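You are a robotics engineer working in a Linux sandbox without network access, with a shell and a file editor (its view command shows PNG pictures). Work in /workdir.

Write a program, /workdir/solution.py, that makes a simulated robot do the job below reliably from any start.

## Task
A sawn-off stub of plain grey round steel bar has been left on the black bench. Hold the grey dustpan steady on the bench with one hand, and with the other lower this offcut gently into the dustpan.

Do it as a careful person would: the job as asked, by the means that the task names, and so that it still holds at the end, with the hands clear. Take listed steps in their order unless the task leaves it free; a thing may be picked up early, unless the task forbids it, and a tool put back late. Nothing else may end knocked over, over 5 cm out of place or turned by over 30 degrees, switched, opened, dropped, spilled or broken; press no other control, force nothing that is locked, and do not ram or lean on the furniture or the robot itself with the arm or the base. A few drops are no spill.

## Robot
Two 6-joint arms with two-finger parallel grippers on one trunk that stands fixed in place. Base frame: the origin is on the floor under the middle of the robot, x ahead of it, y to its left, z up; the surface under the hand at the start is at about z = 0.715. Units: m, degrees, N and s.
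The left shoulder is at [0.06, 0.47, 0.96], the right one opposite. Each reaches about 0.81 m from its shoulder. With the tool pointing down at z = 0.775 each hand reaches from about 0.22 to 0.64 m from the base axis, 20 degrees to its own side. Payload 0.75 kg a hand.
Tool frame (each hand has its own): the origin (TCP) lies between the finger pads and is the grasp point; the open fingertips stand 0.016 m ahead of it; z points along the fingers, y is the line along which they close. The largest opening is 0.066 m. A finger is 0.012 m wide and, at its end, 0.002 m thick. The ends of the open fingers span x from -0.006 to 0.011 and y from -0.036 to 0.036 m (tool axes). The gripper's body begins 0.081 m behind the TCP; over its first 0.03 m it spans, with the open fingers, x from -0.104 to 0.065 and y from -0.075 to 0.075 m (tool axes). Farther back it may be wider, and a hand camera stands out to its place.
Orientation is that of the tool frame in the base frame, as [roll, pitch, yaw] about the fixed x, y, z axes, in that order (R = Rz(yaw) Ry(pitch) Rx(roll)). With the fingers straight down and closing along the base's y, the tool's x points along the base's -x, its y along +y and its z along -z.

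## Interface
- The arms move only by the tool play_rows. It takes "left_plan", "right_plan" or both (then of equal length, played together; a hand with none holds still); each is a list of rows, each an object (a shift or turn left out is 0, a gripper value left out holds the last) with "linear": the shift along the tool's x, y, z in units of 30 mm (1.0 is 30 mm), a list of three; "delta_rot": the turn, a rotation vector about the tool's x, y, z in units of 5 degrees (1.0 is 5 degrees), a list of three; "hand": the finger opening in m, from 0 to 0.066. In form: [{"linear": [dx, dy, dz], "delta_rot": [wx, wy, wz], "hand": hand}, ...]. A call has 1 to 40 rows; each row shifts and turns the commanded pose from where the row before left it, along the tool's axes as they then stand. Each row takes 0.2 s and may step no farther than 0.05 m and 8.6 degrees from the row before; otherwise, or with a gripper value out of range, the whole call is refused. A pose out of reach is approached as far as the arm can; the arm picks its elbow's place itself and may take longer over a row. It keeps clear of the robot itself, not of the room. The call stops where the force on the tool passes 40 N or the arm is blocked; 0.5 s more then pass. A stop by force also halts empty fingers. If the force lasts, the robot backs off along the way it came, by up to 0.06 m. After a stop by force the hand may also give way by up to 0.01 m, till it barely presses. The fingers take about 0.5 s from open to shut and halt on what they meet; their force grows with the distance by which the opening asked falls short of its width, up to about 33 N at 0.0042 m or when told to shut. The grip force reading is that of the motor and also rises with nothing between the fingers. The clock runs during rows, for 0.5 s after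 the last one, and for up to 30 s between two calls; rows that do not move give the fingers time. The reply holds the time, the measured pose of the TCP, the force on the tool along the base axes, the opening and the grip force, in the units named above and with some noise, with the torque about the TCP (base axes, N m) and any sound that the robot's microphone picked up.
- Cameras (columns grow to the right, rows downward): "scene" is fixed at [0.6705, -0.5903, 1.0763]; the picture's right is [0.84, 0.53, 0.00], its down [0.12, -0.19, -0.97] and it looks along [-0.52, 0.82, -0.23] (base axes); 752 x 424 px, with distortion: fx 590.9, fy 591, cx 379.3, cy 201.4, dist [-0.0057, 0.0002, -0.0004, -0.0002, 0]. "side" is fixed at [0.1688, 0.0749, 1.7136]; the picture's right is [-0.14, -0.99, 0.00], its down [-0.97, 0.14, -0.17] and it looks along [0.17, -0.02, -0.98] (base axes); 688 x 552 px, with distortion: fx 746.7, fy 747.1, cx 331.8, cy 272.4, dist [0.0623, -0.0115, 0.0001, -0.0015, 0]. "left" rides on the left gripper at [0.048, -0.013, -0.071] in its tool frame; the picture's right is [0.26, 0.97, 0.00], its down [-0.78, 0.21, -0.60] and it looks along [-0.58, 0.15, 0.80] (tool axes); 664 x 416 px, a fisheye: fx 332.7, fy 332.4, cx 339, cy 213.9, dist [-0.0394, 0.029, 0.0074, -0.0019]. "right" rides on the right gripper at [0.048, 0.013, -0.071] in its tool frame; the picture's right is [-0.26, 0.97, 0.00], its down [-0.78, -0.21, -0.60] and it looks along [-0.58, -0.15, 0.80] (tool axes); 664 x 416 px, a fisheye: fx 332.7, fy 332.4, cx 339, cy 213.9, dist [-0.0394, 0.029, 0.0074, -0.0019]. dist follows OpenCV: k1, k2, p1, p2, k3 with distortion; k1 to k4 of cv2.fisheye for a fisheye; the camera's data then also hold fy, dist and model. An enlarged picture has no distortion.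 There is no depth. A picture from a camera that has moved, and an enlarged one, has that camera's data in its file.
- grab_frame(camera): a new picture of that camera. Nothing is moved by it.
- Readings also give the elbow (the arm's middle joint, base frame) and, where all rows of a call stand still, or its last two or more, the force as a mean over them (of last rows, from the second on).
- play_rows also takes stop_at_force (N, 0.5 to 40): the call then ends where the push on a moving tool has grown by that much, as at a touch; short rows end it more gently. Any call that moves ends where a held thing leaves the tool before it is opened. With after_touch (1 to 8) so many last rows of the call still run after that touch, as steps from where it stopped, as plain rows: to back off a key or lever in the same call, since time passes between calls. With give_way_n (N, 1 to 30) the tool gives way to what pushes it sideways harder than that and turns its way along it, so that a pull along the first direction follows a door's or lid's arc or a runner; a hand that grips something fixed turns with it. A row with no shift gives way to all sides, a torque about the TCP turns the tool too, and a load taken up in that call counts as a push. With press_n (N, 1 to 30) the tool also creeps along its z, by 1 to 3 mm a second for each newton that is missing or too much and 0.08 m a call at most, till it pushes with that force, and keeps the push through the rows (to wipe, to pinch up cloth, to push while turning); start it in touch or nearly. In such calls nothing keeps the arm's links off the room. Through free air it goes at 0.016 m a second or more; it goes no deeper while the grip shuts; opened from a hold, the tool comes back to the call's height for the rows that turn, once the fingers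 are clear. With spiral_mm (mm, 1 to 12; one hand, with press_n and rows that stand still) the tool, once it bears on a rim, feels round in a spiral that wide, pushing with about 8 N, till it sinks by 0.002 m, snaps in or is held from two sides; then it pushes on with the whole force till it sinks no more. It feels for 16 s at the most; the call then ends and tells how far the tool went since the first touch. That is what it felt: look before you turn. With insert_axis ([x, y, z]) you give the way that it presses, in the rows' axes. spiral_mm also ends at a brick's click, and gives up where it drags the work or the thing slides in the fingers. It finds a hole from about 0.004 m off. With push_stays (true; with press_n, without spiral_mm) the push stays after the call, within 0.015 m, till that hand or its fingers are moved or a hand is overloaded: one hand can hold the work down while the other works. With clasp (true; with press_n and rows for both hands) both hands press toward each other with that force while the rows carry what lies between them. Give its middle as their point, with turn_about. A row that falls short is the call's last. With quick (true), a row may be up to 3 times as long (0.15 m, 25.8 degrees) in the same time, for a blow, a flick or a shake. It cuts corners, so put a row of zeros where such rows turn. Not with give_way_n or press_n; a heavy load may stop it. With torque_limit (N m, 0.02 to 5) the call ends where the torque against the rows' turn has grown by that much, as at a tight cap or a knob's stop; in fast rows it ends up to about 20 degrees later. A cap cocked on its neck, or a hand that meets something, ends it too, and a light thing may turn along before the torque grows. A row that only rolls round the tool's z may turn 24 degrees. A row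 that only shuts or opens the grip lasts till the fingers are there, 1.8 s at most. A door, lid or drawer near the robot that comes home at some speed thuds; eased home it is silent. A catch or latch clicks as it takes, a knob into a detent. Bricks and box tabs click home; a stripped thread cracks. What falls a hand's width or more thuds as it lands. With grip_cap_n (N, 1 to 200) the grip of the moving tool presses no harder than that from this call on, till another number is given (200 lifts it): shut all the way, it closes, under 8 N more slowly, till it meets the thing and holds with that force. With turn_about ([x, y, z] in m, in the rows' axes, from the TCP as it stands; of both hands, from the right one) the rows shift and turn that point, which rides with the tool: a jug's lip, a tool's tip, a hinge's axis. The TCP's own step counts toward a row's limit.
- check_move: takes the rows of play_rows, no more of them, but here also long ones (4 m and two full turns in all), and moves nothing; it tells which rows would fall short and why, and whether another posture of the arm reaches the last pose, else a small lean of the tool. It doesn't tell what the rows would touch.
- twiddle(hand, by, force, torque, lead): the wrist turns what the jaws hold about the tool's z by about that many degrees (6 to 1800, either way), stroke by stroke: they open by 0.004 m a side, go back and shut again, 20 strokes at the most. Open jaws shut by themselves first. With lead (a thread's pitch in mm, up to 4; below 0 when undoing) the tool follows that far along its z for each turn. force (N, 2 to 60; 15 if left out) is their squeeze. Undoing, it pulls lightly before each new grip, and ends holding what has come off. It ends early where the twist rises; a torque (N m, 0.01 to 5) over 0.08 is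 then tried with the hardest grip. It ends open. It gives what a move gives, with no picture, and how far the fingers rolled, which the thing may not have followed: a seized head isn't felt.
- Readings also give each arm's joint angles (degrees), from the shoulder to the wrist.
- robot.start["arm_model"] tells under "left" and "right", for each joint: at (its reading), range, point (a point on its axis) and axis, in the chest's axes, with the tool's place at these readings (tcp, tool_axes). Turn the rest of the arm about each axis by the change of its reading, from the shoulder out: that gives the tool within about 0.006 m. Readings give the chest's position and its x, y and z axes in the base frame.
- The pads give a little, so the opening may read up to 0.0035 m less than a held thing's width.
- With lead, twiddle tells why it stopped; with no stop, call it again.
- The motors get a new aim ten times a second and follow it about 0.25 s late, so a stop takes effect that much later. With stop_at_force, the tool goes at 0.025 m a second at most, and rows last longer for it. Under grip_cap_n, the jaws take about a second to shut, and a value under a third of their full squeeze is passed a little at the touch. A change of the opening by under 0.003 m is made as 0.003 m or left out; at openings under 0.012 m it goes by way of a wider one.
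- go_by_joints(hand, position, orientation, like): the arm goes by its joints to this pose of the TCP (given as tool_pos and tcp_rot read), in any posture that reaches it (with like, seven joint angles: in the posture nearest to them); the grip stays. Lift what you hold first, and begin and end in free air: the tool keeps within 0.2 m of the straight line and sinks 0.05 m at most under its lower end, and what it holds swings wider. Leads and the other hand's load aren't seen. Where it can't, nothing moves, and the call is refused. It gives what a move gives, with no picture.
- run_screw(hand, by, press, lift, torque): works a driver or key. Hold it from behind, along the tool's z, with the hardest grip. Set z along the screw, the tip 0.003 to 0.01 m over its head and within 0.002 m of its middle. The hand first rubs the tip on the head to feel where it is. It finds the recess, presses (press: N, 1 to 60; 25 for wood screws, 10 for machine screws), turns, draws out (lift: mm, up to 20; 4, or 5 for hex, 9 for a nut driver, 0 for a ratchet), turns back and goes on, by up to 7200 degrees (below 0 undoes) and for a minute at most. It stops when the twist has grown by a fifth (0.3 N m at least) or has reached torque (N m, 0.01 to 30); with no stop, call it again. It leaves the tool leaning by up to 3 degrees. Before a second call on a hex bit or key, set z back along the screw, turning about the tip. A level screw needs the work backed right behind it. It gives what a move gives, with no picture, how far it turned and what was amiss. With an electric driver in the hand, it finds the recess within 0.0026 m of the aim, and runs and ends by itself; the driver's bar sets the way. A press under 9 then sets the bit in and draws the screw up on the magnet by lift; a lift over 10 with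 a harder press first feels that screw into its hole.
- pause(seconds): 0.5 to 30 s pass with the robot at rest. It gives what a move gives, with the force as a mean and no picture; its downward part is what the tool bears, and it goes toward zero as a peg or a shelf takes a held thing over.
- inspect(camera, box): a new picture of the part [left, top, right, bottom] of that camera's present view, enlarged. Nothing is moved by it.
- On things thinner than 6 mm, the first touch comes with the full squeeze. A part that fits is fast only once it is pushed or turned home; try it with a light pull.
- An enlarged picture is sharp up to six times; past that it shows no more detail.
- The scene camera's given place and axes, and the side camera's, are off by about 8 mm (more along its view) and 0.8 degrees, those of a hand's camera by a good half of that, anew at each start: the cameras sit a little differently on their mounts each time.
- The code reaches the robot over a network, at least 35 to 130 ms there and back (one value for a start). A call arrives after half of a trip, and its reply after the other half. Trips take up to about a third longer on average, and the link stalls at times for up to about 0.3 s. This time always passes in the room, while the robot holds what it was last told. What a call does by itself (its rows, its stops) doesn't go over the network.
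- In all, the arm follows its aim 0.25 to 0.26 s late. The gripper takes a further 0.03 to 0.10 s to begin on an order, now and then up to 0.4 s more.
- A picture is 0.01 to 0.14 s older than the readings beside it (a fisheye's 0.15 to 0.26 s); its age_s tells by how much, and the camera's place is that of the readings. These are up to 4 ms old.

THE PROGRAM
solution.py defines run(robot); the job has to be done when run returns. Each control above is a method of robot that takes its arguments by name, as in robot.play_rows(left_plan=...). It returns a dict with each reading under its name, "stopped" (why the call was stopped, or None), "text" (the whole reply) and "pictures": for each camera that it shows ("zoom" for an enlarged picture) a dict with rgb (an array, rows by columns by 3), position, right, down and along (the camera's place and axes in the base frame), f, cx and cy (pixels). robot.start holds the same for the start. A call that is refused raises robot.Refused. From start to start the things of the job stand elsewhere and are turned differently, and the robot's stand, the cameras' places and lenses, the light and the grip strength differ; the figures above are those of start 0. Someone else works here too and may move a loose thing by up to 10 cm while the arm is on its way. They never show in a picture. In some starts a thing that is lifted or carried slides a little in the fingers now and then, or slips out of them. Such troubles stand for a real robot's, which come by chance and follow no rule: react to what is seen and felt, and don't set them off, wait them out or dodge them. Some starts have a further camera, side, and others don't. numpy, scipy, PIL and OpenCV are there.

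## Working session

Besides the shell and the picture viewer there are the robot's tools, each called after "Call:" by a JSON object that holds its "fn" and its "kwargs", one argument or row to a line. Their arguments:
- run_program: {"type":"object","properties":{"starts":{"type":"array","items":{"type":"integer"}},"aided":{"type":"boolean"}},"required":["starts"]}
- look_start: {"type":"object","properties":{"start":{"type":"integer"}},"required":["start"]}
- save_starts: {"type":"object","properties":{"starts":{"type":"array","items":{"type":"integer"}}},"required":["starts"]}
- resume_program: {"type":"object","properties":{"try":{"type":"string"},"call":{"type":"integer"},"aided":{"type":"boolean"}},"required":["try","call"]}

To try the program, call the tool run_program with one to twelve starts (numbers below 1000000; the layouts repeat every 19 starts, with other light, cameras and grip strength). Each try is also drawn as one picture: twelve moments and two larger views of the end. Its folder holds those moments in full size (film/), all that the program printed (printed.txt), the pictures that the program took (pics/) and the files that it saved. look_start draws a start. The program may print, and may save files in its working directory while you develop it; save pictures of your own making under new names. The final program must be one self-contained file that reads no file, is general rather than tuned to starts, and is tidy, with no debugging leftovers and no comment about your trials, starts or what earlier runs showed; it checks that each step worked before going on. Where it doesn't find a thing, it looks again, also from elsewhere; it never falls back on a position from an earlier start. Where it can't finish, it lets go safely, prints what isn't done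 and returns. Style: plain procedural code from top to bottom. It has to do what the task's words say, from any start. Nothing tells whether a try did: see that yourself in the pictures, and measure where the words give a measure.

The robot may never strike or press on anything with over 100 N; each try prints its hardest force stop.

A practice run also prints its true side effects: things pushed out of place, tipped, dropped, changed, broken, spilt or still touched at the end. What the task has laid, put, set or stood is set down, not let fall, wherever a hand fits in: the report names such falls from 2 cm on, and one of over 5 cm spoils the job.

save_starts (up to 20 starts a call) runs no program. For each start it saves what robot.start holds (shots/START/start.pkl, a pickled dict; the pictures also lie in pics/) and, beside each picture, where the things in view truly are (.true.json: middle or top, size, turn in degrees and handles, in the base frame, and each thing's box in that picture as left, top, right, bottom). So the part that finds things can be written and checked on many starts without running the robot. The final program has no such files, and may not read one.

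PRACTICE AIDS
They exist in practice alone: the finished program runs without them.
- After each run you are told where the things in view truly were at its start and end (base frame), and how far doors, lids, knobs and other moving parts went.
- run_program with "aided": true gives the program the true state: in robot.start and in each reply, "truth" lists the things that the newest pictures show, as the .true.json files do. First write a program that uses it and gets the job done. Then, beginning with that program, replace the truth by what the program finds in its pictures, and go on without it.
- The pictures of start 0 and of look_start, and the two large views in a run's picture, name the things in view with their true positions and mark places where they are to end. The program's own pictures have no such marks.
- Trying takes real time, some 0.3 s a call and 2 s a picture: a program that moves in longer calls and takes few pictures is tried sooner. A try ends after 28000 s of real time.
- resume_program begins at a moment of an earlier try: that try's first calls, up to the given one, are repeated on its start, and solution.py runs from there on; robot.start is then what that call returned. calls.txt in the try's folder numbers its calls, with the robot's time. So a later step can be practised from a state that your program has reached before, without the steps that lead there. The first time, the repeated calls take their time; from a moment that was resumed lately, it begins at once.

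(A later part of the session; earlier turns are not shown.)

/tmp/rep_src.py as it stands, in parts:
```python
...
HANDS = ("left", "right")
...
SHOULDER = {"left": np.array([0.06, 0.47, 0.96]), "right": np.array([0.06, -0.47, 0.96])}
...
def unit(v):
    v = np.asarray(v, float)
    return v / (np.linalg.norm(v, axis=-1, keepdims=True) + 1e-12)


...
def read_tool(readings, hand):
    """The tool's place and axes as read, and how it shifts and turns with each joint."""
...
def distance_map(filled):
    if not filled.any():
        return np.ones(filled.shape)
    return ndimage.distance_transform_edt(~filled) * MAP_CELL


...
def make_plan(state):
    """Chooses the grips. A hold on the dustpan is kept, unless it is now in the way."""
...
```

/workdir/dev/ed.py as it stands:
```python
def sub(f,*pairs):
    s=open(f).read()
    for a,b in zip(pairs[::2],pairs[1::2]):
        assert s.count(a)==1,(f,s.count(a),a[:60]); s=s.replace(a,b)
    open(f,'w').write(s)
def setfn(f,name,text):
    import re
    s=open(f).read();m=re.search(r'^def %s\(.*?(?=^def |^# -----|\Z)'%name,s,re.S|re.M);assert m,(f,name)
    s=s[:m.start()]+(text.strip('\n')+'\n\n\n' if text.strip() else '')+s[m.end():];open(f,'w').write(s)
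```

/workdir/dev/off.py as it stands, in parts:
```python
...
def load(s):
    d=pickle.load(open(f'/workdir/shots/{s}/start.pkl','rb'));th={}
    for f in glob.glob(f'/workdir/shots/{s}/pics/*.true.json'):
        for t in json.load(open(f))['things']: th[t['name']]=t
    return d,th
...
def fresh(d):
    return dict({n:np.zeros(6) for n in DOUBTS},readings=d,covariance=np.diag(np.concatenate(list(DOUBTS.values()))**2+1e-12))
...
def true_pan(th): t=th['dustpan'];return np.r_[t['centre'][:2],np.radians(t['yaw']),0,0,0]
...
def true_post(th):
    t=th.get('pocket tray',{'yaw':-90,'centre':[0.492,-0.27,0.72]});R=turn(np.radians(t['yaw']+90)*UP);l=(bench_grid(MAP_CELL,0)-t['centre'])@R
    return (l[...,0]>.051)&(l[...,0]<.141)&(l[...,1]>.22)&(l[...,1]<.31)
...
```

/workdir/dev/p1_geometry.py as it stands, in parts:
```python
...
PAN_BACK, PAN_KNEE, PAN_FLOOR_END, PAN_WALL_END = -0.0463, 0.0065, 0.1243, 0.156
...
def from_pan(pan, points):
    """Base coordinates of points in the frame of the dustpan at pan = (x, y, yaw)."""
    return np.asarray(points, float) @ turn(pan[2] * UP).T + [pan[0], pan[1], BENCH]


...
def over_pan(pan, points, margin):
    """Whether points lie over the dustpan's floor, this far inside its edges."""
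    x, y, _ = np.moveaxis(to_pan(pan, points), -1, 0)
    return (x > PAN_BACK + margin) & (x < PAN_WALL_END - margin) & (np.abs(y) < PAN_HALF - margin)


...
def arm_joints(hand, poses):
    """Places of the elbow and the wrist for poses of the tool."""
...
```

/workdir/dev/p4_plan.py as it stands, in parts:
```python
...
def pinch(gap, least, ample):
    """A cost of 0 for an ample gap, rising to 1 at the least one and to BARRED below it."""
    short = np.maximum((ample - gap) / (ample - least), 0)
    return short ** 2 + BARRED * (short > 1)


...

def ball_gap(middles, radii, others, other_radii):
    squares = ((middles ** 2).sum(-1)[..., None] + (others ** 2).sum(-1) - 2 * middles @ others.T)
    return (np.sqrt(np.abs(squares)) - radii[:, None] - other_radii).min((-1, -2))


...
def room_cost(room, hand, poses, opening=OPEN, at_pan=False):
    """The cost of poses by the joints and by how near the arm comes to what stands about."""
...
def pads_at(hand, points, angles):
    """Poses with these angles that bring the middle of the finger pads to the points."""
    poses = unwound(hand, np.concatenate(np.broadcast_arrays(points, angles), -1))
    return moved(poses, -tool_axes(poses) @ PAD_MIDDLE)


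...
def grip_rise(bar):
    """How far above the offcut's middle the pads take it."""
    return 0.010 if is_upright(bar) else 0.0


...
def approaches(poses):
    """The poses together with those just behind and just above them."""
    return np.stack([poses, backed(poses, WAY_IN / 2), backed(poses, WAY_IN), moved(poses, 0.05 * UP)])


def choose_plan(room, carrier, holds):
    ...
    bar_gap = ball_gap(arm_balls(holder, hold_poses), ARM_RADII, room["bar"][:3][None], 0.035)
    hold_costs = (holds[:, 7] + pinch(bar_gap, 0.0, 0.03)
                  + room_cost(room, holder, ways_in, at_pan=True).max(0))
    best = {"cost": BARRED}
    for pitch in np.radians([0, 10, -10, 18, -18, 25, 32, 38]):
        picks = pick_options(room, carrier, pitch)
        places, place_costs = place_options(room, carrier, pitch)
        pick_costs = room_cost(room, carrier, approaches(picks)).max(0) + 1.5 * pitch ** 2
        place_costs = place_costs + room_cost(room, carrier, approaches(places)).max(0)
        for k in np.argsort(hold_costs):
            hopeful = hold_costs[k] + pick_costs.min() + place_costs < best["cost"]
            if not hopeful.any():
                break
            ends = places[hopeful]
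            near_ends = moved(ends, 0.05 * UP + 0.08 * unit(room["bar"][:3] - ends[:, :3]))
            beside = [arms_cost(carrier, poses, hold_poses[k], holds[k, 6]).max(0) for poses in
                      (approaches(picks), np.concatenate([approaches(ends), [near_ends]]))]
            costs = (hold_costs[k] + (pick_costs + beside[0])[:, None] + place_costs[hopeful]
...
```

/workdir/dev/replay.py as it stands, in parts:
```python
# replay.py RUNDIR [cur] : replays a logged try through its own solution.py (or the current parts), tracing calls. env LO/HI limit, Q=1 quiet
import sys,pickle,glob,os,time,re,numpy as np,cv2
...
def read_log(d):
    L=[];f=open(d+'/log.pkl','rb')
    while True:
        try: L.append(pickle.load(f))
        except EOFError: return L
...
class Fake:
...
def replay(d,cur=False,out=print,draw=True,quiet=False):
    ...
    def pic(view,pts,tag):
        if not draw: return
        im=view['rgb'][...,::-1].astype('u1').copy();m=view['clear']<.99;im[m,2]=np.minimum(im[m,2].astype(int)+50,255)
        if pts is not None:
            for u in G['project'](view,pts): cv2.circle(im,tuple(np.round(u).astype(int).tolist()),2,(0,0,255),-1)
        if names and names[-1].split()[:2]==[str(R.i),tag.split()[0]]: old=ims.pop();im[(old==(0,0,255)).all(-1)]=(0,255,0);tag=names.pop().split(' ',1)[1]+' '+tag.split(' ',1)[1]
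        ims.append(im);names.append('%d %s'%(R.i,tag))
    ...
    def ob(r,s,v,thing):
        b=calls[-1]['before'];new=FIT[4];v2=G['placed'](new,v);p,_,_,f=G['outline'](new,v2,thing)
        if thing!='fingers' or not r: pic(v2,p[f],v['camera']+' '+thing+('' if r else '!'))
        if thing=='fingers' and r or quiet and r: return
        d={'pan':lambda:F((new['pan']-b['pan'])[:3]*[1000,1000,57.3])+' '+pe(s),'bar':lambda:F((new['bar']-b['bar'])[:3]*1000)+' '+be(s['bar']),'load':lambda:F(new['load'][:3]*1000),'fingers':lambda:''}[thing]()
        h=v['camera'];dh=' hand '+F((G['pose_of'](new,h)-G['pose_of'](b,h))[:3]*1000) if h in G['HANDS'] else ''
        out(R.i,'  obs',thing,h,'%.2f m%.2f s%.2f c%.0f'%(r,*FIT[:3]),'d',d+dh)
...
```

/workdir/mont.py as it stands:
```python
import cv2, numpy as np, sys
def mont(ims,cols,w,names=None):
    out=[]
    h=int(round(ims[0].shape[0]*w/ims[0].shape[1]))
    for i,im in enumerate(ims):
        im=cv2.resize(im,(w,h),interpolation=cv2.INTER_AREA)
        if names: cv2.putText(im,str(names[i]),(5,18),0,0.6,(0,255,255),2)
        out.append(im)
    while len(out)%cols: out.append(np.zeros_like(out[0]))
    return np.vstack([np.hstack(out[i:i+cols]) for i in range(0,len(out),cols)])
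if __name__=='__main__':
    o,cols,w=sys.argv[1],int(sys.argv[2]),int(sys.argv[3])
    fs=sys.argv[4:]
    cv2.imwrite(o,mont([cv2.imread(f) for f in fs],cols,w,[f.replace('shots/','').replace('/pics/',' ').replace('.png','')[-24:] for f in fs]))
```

```bash
cd /workdir/dev; export OMP_NUM_THREADS=1; python3 - <<'EOF'
from replay import *
L=read_log('/workdir/runs/009_start6')
for i in (47,49,51):
    print(i,[ (np.round(np.array(r.get('linear',[0,0,0]))*30).tolist(),np.round(np.array(r.get('delta_rot',[0,0,0]))*5).tolist()) for r in L[i][1]['right_plan']])
    r=L[i][2];print({k:r[k] for k in r if k.startswith('right')},r['left_tool_pos'],r['left_wrist_force'])
print(L[51][2]['stopped'])
for i in range(52,59):
    r=L[i][2];print(r['right_tool_pos'],r['right_tcp_rot'],r['right_joint angles'],r['left_tool_pos'],r['left_wrist_force'])
EOF
ls /workdir/runs/009_start6/film
```

```text
47 [([1.0, 12.0, -2.0], [0.0, -0.0, 1.0]), ([4.0, 11.0, 3.0], [0.0, -0.0, 1.0]), ([5.0, 11.0, 5.0], [0.0, -0.0, 1.0]), ([1.0, 12.0, -3.0], [0.0, -0.0, 1.0]), ([-11.0, 2.0, 2.0], [-0.0, -0.0, -0.0]), ([-14.0, 2.0, -3.0], [-0.0, -0.0, -0.0]), ([-7.0, 1.0, -2.0], [-0.0, -0.0, -0.0]), ([-7.0, 1.0, -2.0], [-0.0, -0.0, -0.0]), ([-14.0, 2.0, -3.0], [-0.0, -0.0, -0.0]), ([-10.0, 2.0, 5.0], [-0.0, -0.0, -0.0]), ([-10.0, 2.0, 5.0], [-0.0, -0.0, -0.0]), ([0, 0, 0], [0, 0, 0]), ([0, 0, 0], [0, 0, 0])]
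{'right_tool_pos': [0.3815, -0.0083, 0.8321], 'right_tcp_rot': [176.7, 26.1, -102.4], 'right_wrist_force': [-10.8, -14.0, -4.3], 'right_mean force': [-13.54, -16.53, -4.49], 'right_wrist_torque': [0.09, -0.05, -0.07], 'right_gripper_width': 0.044, 'right_grasp_force': 23.8, 'right_joint angles': [50.0, 37.2, 0.0, 83.1, 23.2, 40.0, -43.7], 'right_elbow': [0.207, -0.295, 1.1629], "right joints allow a turn about the tool's z of": [220.0, -130.0]} [0.2369, 0.1895, 0.7353] [-0.7, -0.4, -0.5]
49 [([-10.0, 1.0, 5.0], [1.0, -0.0, 2.0]), ([-10.0, 2.0, 5.0], [1.0, -0.0, 2.0]), ([-10.0, 2.0, 5.0], [1.0, -0.0, 2.0]), ([-10.0, 3.0, 5.0], [1.0, -0.0, 2.0]), ([-10.0, 3.0, 5.0], [1.0, -0.0, 2.0]), ([-10.0, 3.0, 5.0], [1.0, -0.0, 2.0]), ([-8.0, 4.0, 8.0], [1.0, -0.0, 2.0]), ([-2.0, 2.0, 7.0], [0.0, -0.0, 1.0]), ([-2.0, 2.0, 7.0], [0.0, -0.0, 1.0]), ([-2.0, 2.0, 7.0], [0.0, -0.0, 1.0]), ([-2.0, 2.0, 7.0], [0.0, -0.0, 1.0]), ([1.0, 3.0, -0.0], [-1.0, -0.0, -3.0]), ([0, 0, 0], [0, 0, 0]), ([0, 0, 0], [0, 0, 0])]
{'right_tool_pos': [0.388, 0.0961, 0.8061], 'right_tcp_rot': [176.5, 24.9, -120.5], 'right_wrist_force': [-12.4, -19.7, -2.2], 'right_mean force': [-15.22, -24.98, -3.67], 'right_wrist_torque': [-0.07, -0.06, 0.04], 'right_gripper_width': 0.044, 'right_grasp_force': 23.8, 'right_joint angles': [58.7, 56.8, 0.0, 50.2, 5.1, 48.4, -4.2], 'right_elbow': [0.207, -0.2279, 1.0751], "right joints allow a turn about the tool's z of": [180.0, -170.0]} [0.2368, 0.1895, 0.7353] [0.8, 0.2, -0.6]
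51 [([4.0, 7.0, 2.0], [-2.0, -0.0, -3.0]), ([2.0, 7.0, -1.0], [-2.0, -0.0, -3.0]), ([1.0, 7.0, -2.0], [-2.0, -0.0, -3.0]), ([1.0, 7.0, -1.0], [-2.0, -0.0, -3.0]), ([-0.0, 7.0, -2.0], [-2.0, -0.0, -3.0]), ([-0.0, 7.0, -1.0], [-2.0, -0.0, -3.0]), ([0, 0, 0], [0, 0, 0]), ([0, 0, 0], [0, 0, 0])]
{'right_tool_pos': [0.3432, 0.0959, 0.7769], 'right_tcp_rot': [175.2, 23.9, -101.4], 'right_wrist_force': [-4.8, -6.7, -2.6], 'right_mean force': [17.65, 29.1, -18.07], 'right_wrist_torque': [0.42, -0.12, -0.18], 'right_gripper_width': 0.044, 'right_grasp_force': 24.0, 'right_joint angles': [59.6, 56.8, 0.0, 55.8, 16.6, 47.4, -29.2], 'right_elbow': [0.2038, -0.2252, 1.0739], "right joints allow a turn about the tool's z of": [200.0, -140.0]} [0.2368, 0.1895, 0.7353] [0.4, 0.3, 0.2]
stopped in row 8 (right hand): the force on the tool passed its limit at 40 N (the readings are from after the stop); the commanded pose is now the measured one
[0.3433, 0.0955, 0.776] [175.2, 23.8, -101.4] [59.6, 56.9, 0.0, 55.8, 16.6, 47.4, -29.2] [0.2368, 0.1895, 0.7353] [0.2, 0.2, 0.2]
[0.3425, 0.0942, 0.7718] [175.1, 23.4, -101.4] [59.6, 57.3, 0.0, 55.8, 16.6, 47.4, -29.2] [0.2368, 0.1895, 0.7353] [-0.5, 0.7, -0.5]
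[0.3425, 0.0937, 0.7691] [175.1, 23.3, -101.3] [59.6, 57.5, 0.0, 55.8, 16.6, 47.3, -29.3] [0.2368, 0.1895, 0.7353] [-0.5, 0.3, 0.1]
[0.3424, 0.094, 0.7678] [175.1, 23.3, -101.4] [59.6, 57.7, 0.0, 55.8, 16.6, 47.1, -29.3] [0.2368, 0.1895, 0.7353] [-0.6, 0.6, 0.1]
[0.3425, 0.0941, 0.7674] [175.2, 23.4, -101.3] [59.6, 57.7, 0.0, 55.8, 16.6, 47.0, -29.4] [0.2368, 0.1895, 0.7353] [-0.2, -0.3, 0.5]
[0.3431, 0.0948, 0.7673] [175.3, 23.6, -101.2] [59.6, 57.8, 0.0, 55.8, 16.7, 46.7, -29.6] [0.2368, 0.1896, 0.7353] [0.6, 0.2, -0.4]
[0.3434, 0.0954, 0.7671] [175.3, 23.8, -101.2] [59.6, 57.8, 0.0, 55.8, 16.7, 46.5, -29.7] [0.2369, 0.1896, 0.7353] [0.3, -0.1, -0.3]
00_0s.png
01_16s.png
02_33s.png
03_52s.png
04_69s.png
05_84s.png
06_105s.png
07_112s.png
08_137s.png
09_163s.png
10_183s.png
11_198s.png
```

View /workdir/runs/009_start6/film.png

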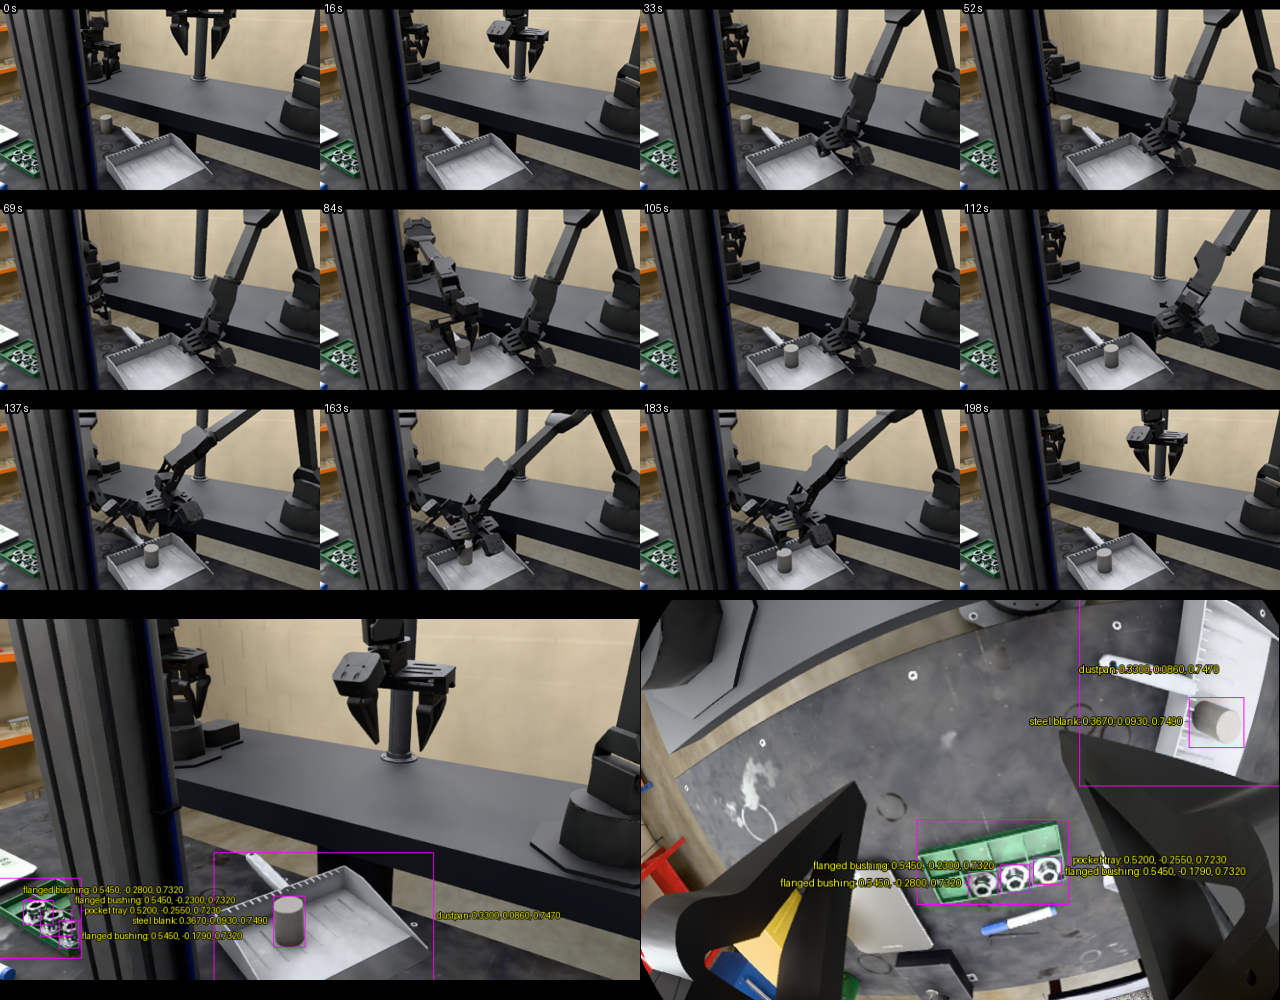

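```bash
cd /workdir/dev; export OMP_NUM_THREADS=1; python3 - <<'EOF'
from ed import *
sub('replay.py',"        if thing=='fingers' and r or quiet and r: return","        if thing=='fingers' and r or quiet and r or thing=='load': return",
"        if thing!='fingers' or not r: pic(","        if (thing!='fingers' or not r) and (thing!='load' or r): pic(")
EOF
Q=1 LO=10 python3 replay.py 009_start11
```

```text
10 find_pan True 0.8s 364,143,152 panE -4.2,2.9,0.1 sc 0.88/1.00/1 le 0.96/0.89/0 si 0.95/0.53/0 ri 0.91/0.45/0
10 find_bar True 0.9s 264,-189,745 0.0,-0.0,1.0 barE -3.0,3.9,-0.2 tilt 0 foot 0 sc 0.94/1.00/0 ri 0.80/1.00/0 si 0.76/1.00/0 other 0.00
10 SURVEY True t 15.3
10 plan 2.1s cost 1.61 right hold -5,-121,38,180,0,0 pick 110,25,0 spot 40,60,44 87
22 fingers left (0.0, 12) 0.0028 13.5
23 HOLD_PAN True t 38.8
30 fingers right (0.0,) 0.0442 33.1
30 PICK_BAR True t 52.3
32  load None 7.2,0.2,13.6 lean 1.6,0.7 foot 10.2 inpan -64,343 barE -6.3,6.8,-1.1 tilt 2 foot 11
34 PRINT stopped in row 11 (right hand): the held thing left the tool
34 CARRY_BAR False t 59.1
35 fingers right (0.066,) 0.0659 0.1
36 PRINT the offcut was not lowered into the dustpan
40 find_pan True 0.6s 362,142,152 panE -5.0,2.5,-0.1 sc 0.87/0.95/0 si 0.96/0.72/0 ri 0.93/0.31/0
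40 find_bar True 0.6s 301,-128,745 0.0,-0.0,1.0 barE -4.5,2.4,-0.1 tilt 0 foot 0 sc 0.94/1.00/0 si 0.76/1.00/0 sc 0.93/1.00/4 other 0.00
40 SURVEY True t 69.5
40 plan 0.6s cost 1.57 right hold -5,-121,38,180,0,0 pick 100,25,0 spot 40,40,44 67
44   obs bar right 0.00 m0.12 s1.00 c1 d 3.1,1.1,-0.0 barE 44.9,-28.8,-0.6 tilt 0 foot 0 hand -0.3,-0.0,-0.2
44 PICK_BAR False t 80.2
45 PRINT the offcut was not gripped
49 find_pan True 0.6s 362,141,152 panE -6.0,2.4,-0.1 sc 0.87/0.95/0 si 0.96/0.72/0 ri 0.94/0.29/0
49 find_bar True 0.8s 251,-95,745 0.0,-0.0,1.0 barE -4.8,2.3,-0.2 tilt 0 foot 0 ri 0.93/1.00/0 sc 0.93/1.00/0 si 0.72/1.00/0 other 0.00
49 SURVEY True t 88.1
49 plan 0.5s cost 1.64 right hold -5,-121,38,180,0,0 pick 130,25,0 spot 40,60,44 87
53   obs fingers right 0.00 m0.42 s1.00 c1 d  hand -0.0,-0.0,-0.1
57 fingers right (0.0,) 0.044 33.2
57 PICK_BAR True t 105.4
59  load None 9.8,0.3,15.0 lean 2.9,0.6 foot 1.9 inpan -11,268 barE -6.9,4.6,0.0 tilt 2 foot 2
62  load None 9.7,-0.0,15.5 lean 0.5,-1.3 foot 70.6 inpan 40,168 barE -5.6,3.7,-0.8 tilt 1 foot 71
65  load None 9.9,-0.4,15.2 lean -0.6,-0.3 foot 32.5 inpan 72,74 barE -5.7,3.3,-1.2 tilt 1 foot 33
70  load None 9.9,-0.3,15.2 lean -0.1,-2.3 foot 38.3 inpan 41,64 barE -5.4,3.2,-0.8 tilt 2 foot 39
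70 CARRY_BAR True t 123.1
72 LOWER_BAR False t 126.9
85 LOWER_BAR True t 143.1
86 fingers right (0.066,) 0.0659 0.1
87 PRINT the offcut was not lowered into the dustpan
88 fingers left (0.066,) 0.0659 0.2
89 PRINT Not done: the offcut was not lowered into the dustpan
```

```bash
cd /workdir/dev; export OMP_NUM_THREADS=1; LO=57 python3 replay.py 009_start11 | cut -c1-150; python3 - <<'EOF'
from replay import *
L=read_log('/workdir/runs/009_start11')
for i in list(range(29,35))+list(range(56,74)):
    if L[i][0]!='play_rows': continue
    r=L[i][2];print(i,np.sum([np.array(r.get('linear',[0,0,0]))*30 for r in L[i][1]['right_plan']],0),np.array(r['right_tool_pos'])*1000,r['right_tcp_rot'],r['right_mean force'])
EOF
```

```text
57 fingers right (0.0,) 0.044 33.2
57 PICK_BAR True t 105.4
59   obs pan right 0.05 m0.57 s0.19 c0 d -0.1,-0.2,-0.0 panE -6.8,2.6,-0.2 hand -0.6,0.3,0.0
59  load None 9.8,0.3,15.0 lean 2.9,0.6 foot 1.9 inpan -11,268 barE -6.9,4.6,0.0 tilt 2 foot 2
60  steer right True 243,-97,792,130,24,3 miss 0.3,0.5,0.1,-0.1,0.1,-0.1
62   obs pan right 0.31 m0.81 s0.44 c1 d -0.0,-0.3,0.1 panE -6.8,2.3,-0.2 hand 2.0,-0.8,-0.2
62  load None 9.7,-0.0,15.5 lean 0.5,-1.3 foot 70.6 inpan 40,168 barE -5.6,3.7,-0.8 tilt 1 foot 71
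63  steer right True 245,15,819,113,24,0 miss -0.2,-1.6,-2.2,-0.1,0.1,-0.1
65   obs pan right 0.20 m0.85 s0.27 c0 d 0.1,0.1,0.0 panE -6.8,2.4,-0.2 hand 0.1,0.3,-0.8
65  load None 9.9,-0.4,15.2 lean -0.6,-0.3 foot 32.5 inpan 72,74 barE -5.7,3.3,-1.2 tilt 1 foot 33
68  steer right True 263,113,806,87,23,-0 miss -0.3,0.7,7.9,0.2,0.6,-0.2
70   obs pan right 0.27 m0.87 s0.35 c0 d 0.1,0.2,-0.0 panE -6.7,2.6,-0.2 hand -0.0,-0.1,-0.2
70  load None 9.9,-0.3,15.2 lean -0.1,-2.3 foot 38.3 inpan 41,64 barE -5.4,3.2,-0.8 tilt 2 foot 39
70  steer right True 295,107,807,88,25,0 miss 0.0,0.0,4.6,0.0,0.0,0.0
70 CARRY_BAR True t 123.1
71    low foot 40.0 F [-2.6, -4.0, -7.9]
72    low foot 41.5 F [-4.9, -9.6, -2.6]
72 LOWER_BAR False t 126.9
73    low foot 33.0 F [-5.4, -10.1, -0.8]
74    low foot 25.0 F [-5.4, -11.7, -0.6]
75    low foot 20.0 F [-5.2, -10.5, -1.0]
76    low foot 16.8 F [-4.1, -11.5, -1.2]
77    low foot 14.1 F [-5.8, -9.8, -0.6]
78    low foot 13.0 F [-3.2, -7.6, -0.8]
79    low foot 10.4 F [-6.2, -10.0, -0.1]
80    low foot 7.8 F [-6.0, -12.5, -0.7]
81    low foot 5.9 F [-7.0, -11.9, -0.7]
82    low foot 2.5 F [-4.5, -9.2, -0.8]
83    low foot 2.1 F [-9.3, -19.1, 1.6]
84    low foot 2.2 F [-8.7, -17.8, 2.2]
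85    low foot 2.5 F [-10.6, -20.1, 3.6]
85 LOWER_BAR True t 143.1
86 fingers right (0.066,) 0.0659 0.1
87 PRINT the offcut was not lowered into the dustpan
88 fingers left (0.066,) 0.0659 0.2
89 PRINT Not done: the offcut was not lowered into the dustpan
30 [0 0 0] [ 264.3 -190.7  756.9] [178.7, 23.6, -74.0] [-6.24, -6.26, 7.85]
31 [-11.2   0.6 -25.7] [ 260.5 -195.2  768.6] [176.9, 22.5, -74.3] [6.92, 6.35, -19.95]
33 [ -6.8   0.9 -16.5] [ 260.1 -195.5  786.4] [176.9, 22.5, -74.1] [5.72, 6.7, -19.51]Traceback (most recent call last):
  File "<stdin>", line 5, in <module>
KeyError: 'right_mean force'
```

View /workdir/v/b.jpg

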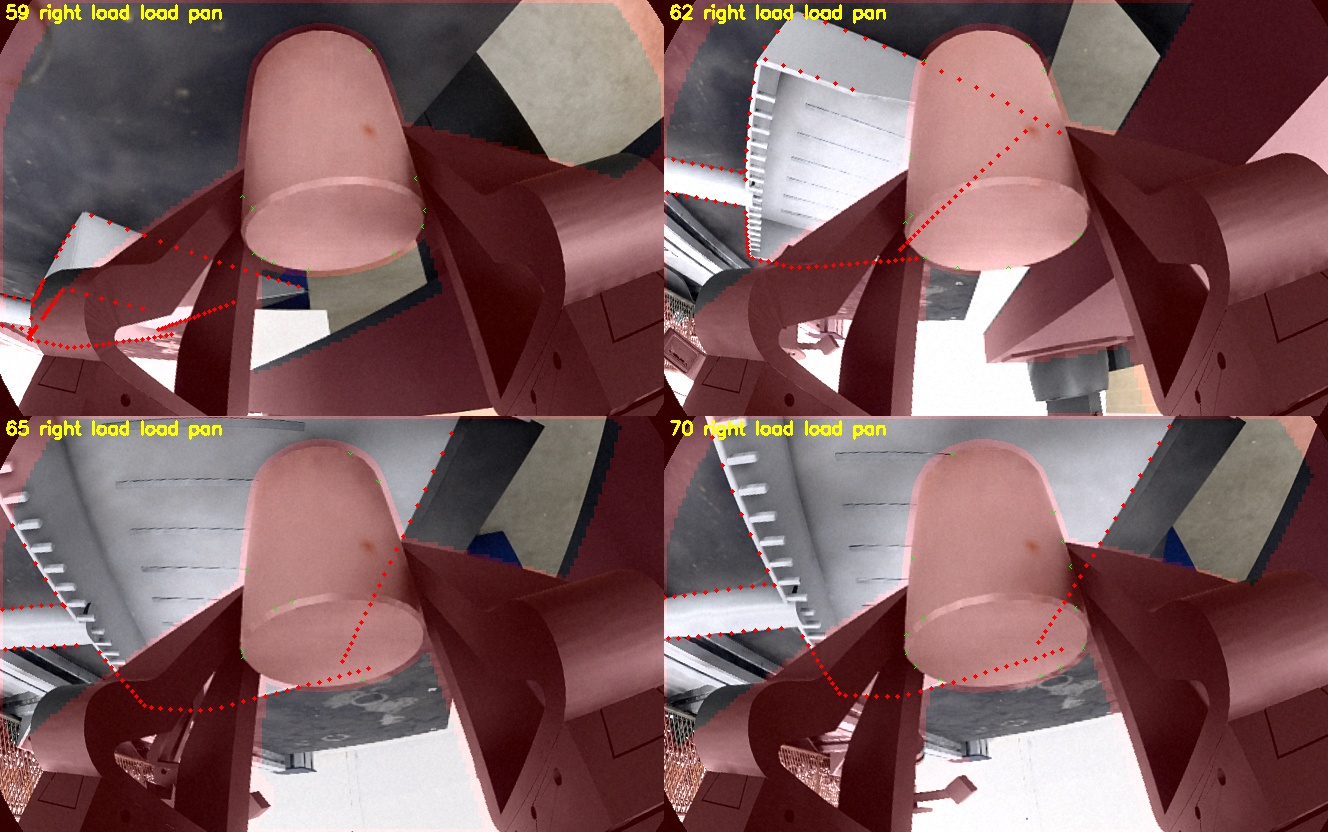

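```bash
cd /workdir/dev; export OMP_NUM_THREADS=1; cat > t11.py <<'EOF'
from off import *
rows=[]
for d in sorted(glob.glob('/workdir/runs/00[6-9]_*')+glob.glob('/workdir/runs/01*_*')):
    L=read_log(d);prev=None;free=[];rest=[];mx=[]
    for i,(n,k,r) in enumerate(L):
        if n!='play_rows' or isinstance(r,str): continue
        for h in HANDS:
            if h+'_plan' in k and .04<r[h+'_gripper_width']<.047 and prev is not None and h+'_mean force' in r:
                p,ax,_,_=read_tool(r,h);p0,ax0,_,_=read_tool(prev,h);cmd=ax0@np.sum([np.array(x.get('linear',[0,0,0]))*.03 for x in k[h+'_plan']],0)
                F=np.array(r[h+'_mean force']);w=p-.2*ax[:,2];span=np.linalg.norm(w-SHOULDER[h]);out=unit((w-SHOULDER[h])*[1,1,0])
                rows.append((span,np.linalg.norm(F),F@out,F[2],cmd@out,cmd[2]))
                if cmd[2]<-.0015 and np.hypot(*cmd[:2])<.002:
                    (free if (p-p0)[2]<.6*cmd[2] else rest).append(round(F[2],1))
        prev=r
    print(d[-12:],'free',(min(free),max(free)) if free else'','stall',*rest)
R=np.array(rows)
for lo in np.arange(.2,.6,.025):
    m=(R[:,0]>=lo)&(R[:,0]<lo+.025)
    if m.any(): print('%.3f n%d max %.0f rad %.0f..%.0f z %.0f..%.0f'%(lo,m.sum(),R[m,1].max(),R[m,2].min(),R[m,2].max(),R[m,3].min(),R[m,3].max()))
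EOF
python3 t11.py
```

```text
s/006_start0 free  stall
s/006_start1 free  stall
s/007_start0 free (np.float64(-1.5), np.float64(0.6)) stall -0.8 -1.1 0.6 1.2 2.2
s/007_start1 free (np.float64(-1.5), np.float64(0.7)) stall 0.0 0.2 1.4 2.8 2.6
s/007_start7 free (np.float64(-1.1), np.float64(0.5)) stall -0.8 -0.6 1.4 2.7 5.0
/008_start10 free (np.float64(-1.0), np.float64(-0.1)) stall -0.5 -0.1 -0.7 -0.0 1.0 2.7 3.9
s/008_start2 free (np.float64(-1.4), np.float64(-0.3)) stall -1.3 1.1 1.7 1.4
s/008_start3 free (np.float64(-1.6), np.float64(0.1)) stall -1.4 -1.1 1.4 2.0 1.9
s/008_start4 free  stall
s/008_start5 free (np.float64(-2.0), np.float64(-0.5)) stall 0.2 1.5 3.5
s/008_start6 free (np.float64(-1.1), np.float64(-0.3)) stall 0.2 2.5 5.9 6.8 9.8 12.0 14.0 17.0
s/008_start8 free (np.float64(-0.8), np.float64(0.4)) stall -0.1 0.6 2.6 2.8
s/008_start9 free (np.float64(0.6), np.float64(1.0)) stall -0.6 -0.5 3.0 2.4
/009_start11 free (np.float64(-1.2), np.float64(0.0)) stall -7.9 -2.3 -0.4 1.0 2.3 4.2
/009_start13 free (np.float64(-1.0), np.float64(-0.1)) stall 2.6 6.1 10.0
s/009_start4 free (np.float64(-1.4), np.float64(0.7)) stall -0.9 -0.3 -0.1 0.3 1.2 2.7
s/009_start6 free (np.float64(-1.6), np.float64(0.4)) stall -1.9 0.7 1.5 2.8 3.6 6.1 8.4
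0.250 n9 max 22 rad -4..10 z -20..9
0.275 n6 max 23 rad -2..11 z -20..7
0.300 n21 max 25 rad -14..13 z -22..9
0.325 n6 max 21 rad -10..9 z -20..7
0.350 n10 max 23 rad -15..12 z -20..0
0.375 n12 max 23 rad -15..13 z -19..5
0.400 n21 max 16 rad -16..-3 z -3..10
0.425 n20 max 22 rad -17..10 z -19..8
0.450 n12 max 26 rad -19..19 z -18..-0
0.475 n7 max 22 rad -22..-14 z -4..1
0.500 n2 max 21 rad -21..-11 z -3..-1
0.525 n24 max 28 rad -26..25 z -13..4
0.550 n164 max 39 rad -34..34 z -18..17
```

```bash
cd /workdir/dev; export OMP_NUM_THREADS=1; python3 - <<'EOF'
from ed import *
sub('p1_geometry.py','(x < PAN_WALL_END - margin)','(x < PAN_FLOOR_END - margin)')
sub('p4_plan.py','''def ball_gap(''','''def stretch_cost(hand, poses):
    """The cost of holding the offcut far out, where the joints' friction reads as a large force."""
    span = np.linalg.norm(arm_joints(hand, poses)[1] - SHOULDER[hand], axis=-1)
    return 2 * pinch(-span, -0.59, -0.50)


def ball_gap(''',
'return 0.010 if is_upright','return 0.006 if is_upright',
'''        place_costs = place_costs + room_cost(room, carrier, approaches(places)).max(0)
''','''        place_costs += stretch_cost(carrier, places) + room_cost(room, carrier, approaches(places)).max(0)
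''')
EOF
cat > t12.py <<'EOF'
from off import *
for s in range(int(sys.argv[1]),int(sys.argv[2])):
    d,th=load(s);st=fresh(d);st.update({'pan':true_pan(th),'bar':np.r_[th['steel blank']['centre'],0,0,1],'pan found':True,'hold':None,'tall':distance_map(ndimage.binary_dilation(true_post(th),iterations=2))})
    t=time.time();p=make_plan(st);h=p['carrier'];g=pads_at(h,from_pan(st['pan'],p['spot']),np.r_[p['heading'],p['pick'][1:]])
    print(s,'%.1fs %.2f'%(time.time()-t,p['cost']),h,'pan',(st['pan'][:3]*[1000,1000,57.3]).round(),'hold',(p['hold'][:6]*([1000]*3+[57.3]*3)).round(),'pick',np.degrees(p['pick'][:2]).round(),'spot',p['spot'][:2]*1000,'span %.3f'%np.linalg.norm(arm_joints(h,g)[1]-SHOULDER[h]))
EOF
python3 t12.py 0 10 > /tmp/a.txt & python3 t12.py 10 19 > /tmp/b.txt; wait; cat /tmp/a.txt /tmp/b.txt | tr -s ' '
```

```text
0 2.8s 1.53 right pan [353. 185. -43.] hold [-111. 0. 48. 0. 0. -15.] pick [90. 32.] spot [ 70. -60.] span 0.535
1 3.5s 3.32 right pan [355. 111. 72.] hold [ 55. 121. 24. 0. -30. 0.] pick [100. 32.] spot [10. -0.] span 0.557
2 1.3s 1.55 right pan [ 377. 148. -164.] hold [-111. 0. 48. 180. -15. -15.] pick [120. 32.] spot [55. 40.] span 0.523
3 1.3s 0.58 right pan [ 350. 123. -143.] hold [-111. 0. 48. 180. 0. 0.] pick [100. 25.] spot [55. 20.] span 0.519
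4 1.2s 2.58 right pan [352. 231. 176.] hold [-83. 0. 45. 180. 0. -15.] pick [120. 38.] spot [55. 60.] span 0.564
5 2.1s 1.82 right pan [318. 70. 93.] hold [ 55. -121. 24. 0. -15. 0.] pick [90. 25.] spot [25. 20.] span 0.529
6 3.2s 2.43 right pan [333. 83. 68.] hold [ 55. -121. 24. 0. -30. 0.] pick [130. 32.] spot [10. 0.] span 0.522
7 1.1s 0.93 right pan [374. 157. -84.] hold [-83. 0. 45. 180. 0. 0.] pick [80. 32.] spot [ 55. -40.] span 0.529
8 1.5s 1.49 right pan [366. 185. -68.] hold [-111. 0. 48. 180. 0. 0.] pick [150. 32.] spot [ 70. -60.] span 0.527
9 1.1s 2.43 right pan [410. 216. -97.] hold [-83. 0. 45. 180. 0. 0.] pick [90. 38.] spot [ 70. -60.] span 0.563
10 3.0s 2.60 right pan [382. 124. 113.] hold [ 25. -121. 33. 0. -15. 0.] pick [90. 32.] spot [40. 60.] span 0.553
11 1.7s 1.66 right pan [368. 140. 152.] hold [-111. 0. 48. 180. 15. -30.] pick [110. 32.] spot [40. 60.] span 0.521
12 1.7s 3.71 right pan [302. 170. 136.] hold [ 25. -121. 33. 180. 0. 0.] pick [120. 38.] spot [25. 40.] span 0.546
13 1.3s 1.88 right pan [355. -87. 128.] hold [ 25. -121. 33. 180. 15. 0.] pick [180. 10.] spot [25. 60.] span 0.409
14 1.2s 1.03 right pan [ 349. 178. -141.] hold [-83. 0. 45. 180. 0. 0.] pick [80. 32.] spot [70. 40.] span 0.525
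15 1.7s 3.04 right pan [420. 80. 80.] hold [ 55. -121. 24. 0. -30. 0.] pick [80. 38.] spot [10. 40.] span 0.538
16 1.2s 0.78 right pan [341. 153. -76.] hold [-83. 0. 45. 180. 0. 0.] pick [90. 32.] spot [ 55. -20.] span 0.524
17 1.4s 1.33 right pan [369. 173. -99.] hold [-83. 0. 45. 180. 0. 0.] pick [150. 32.] spot [ 70. -20.] span 0.536
18 1.3s 2.22 right pan [445. 81. 131.] hold [ 25. -121. 33. 180. 15. 0.] pick [110. 32.] spot [40. 60.] span 0.528
```

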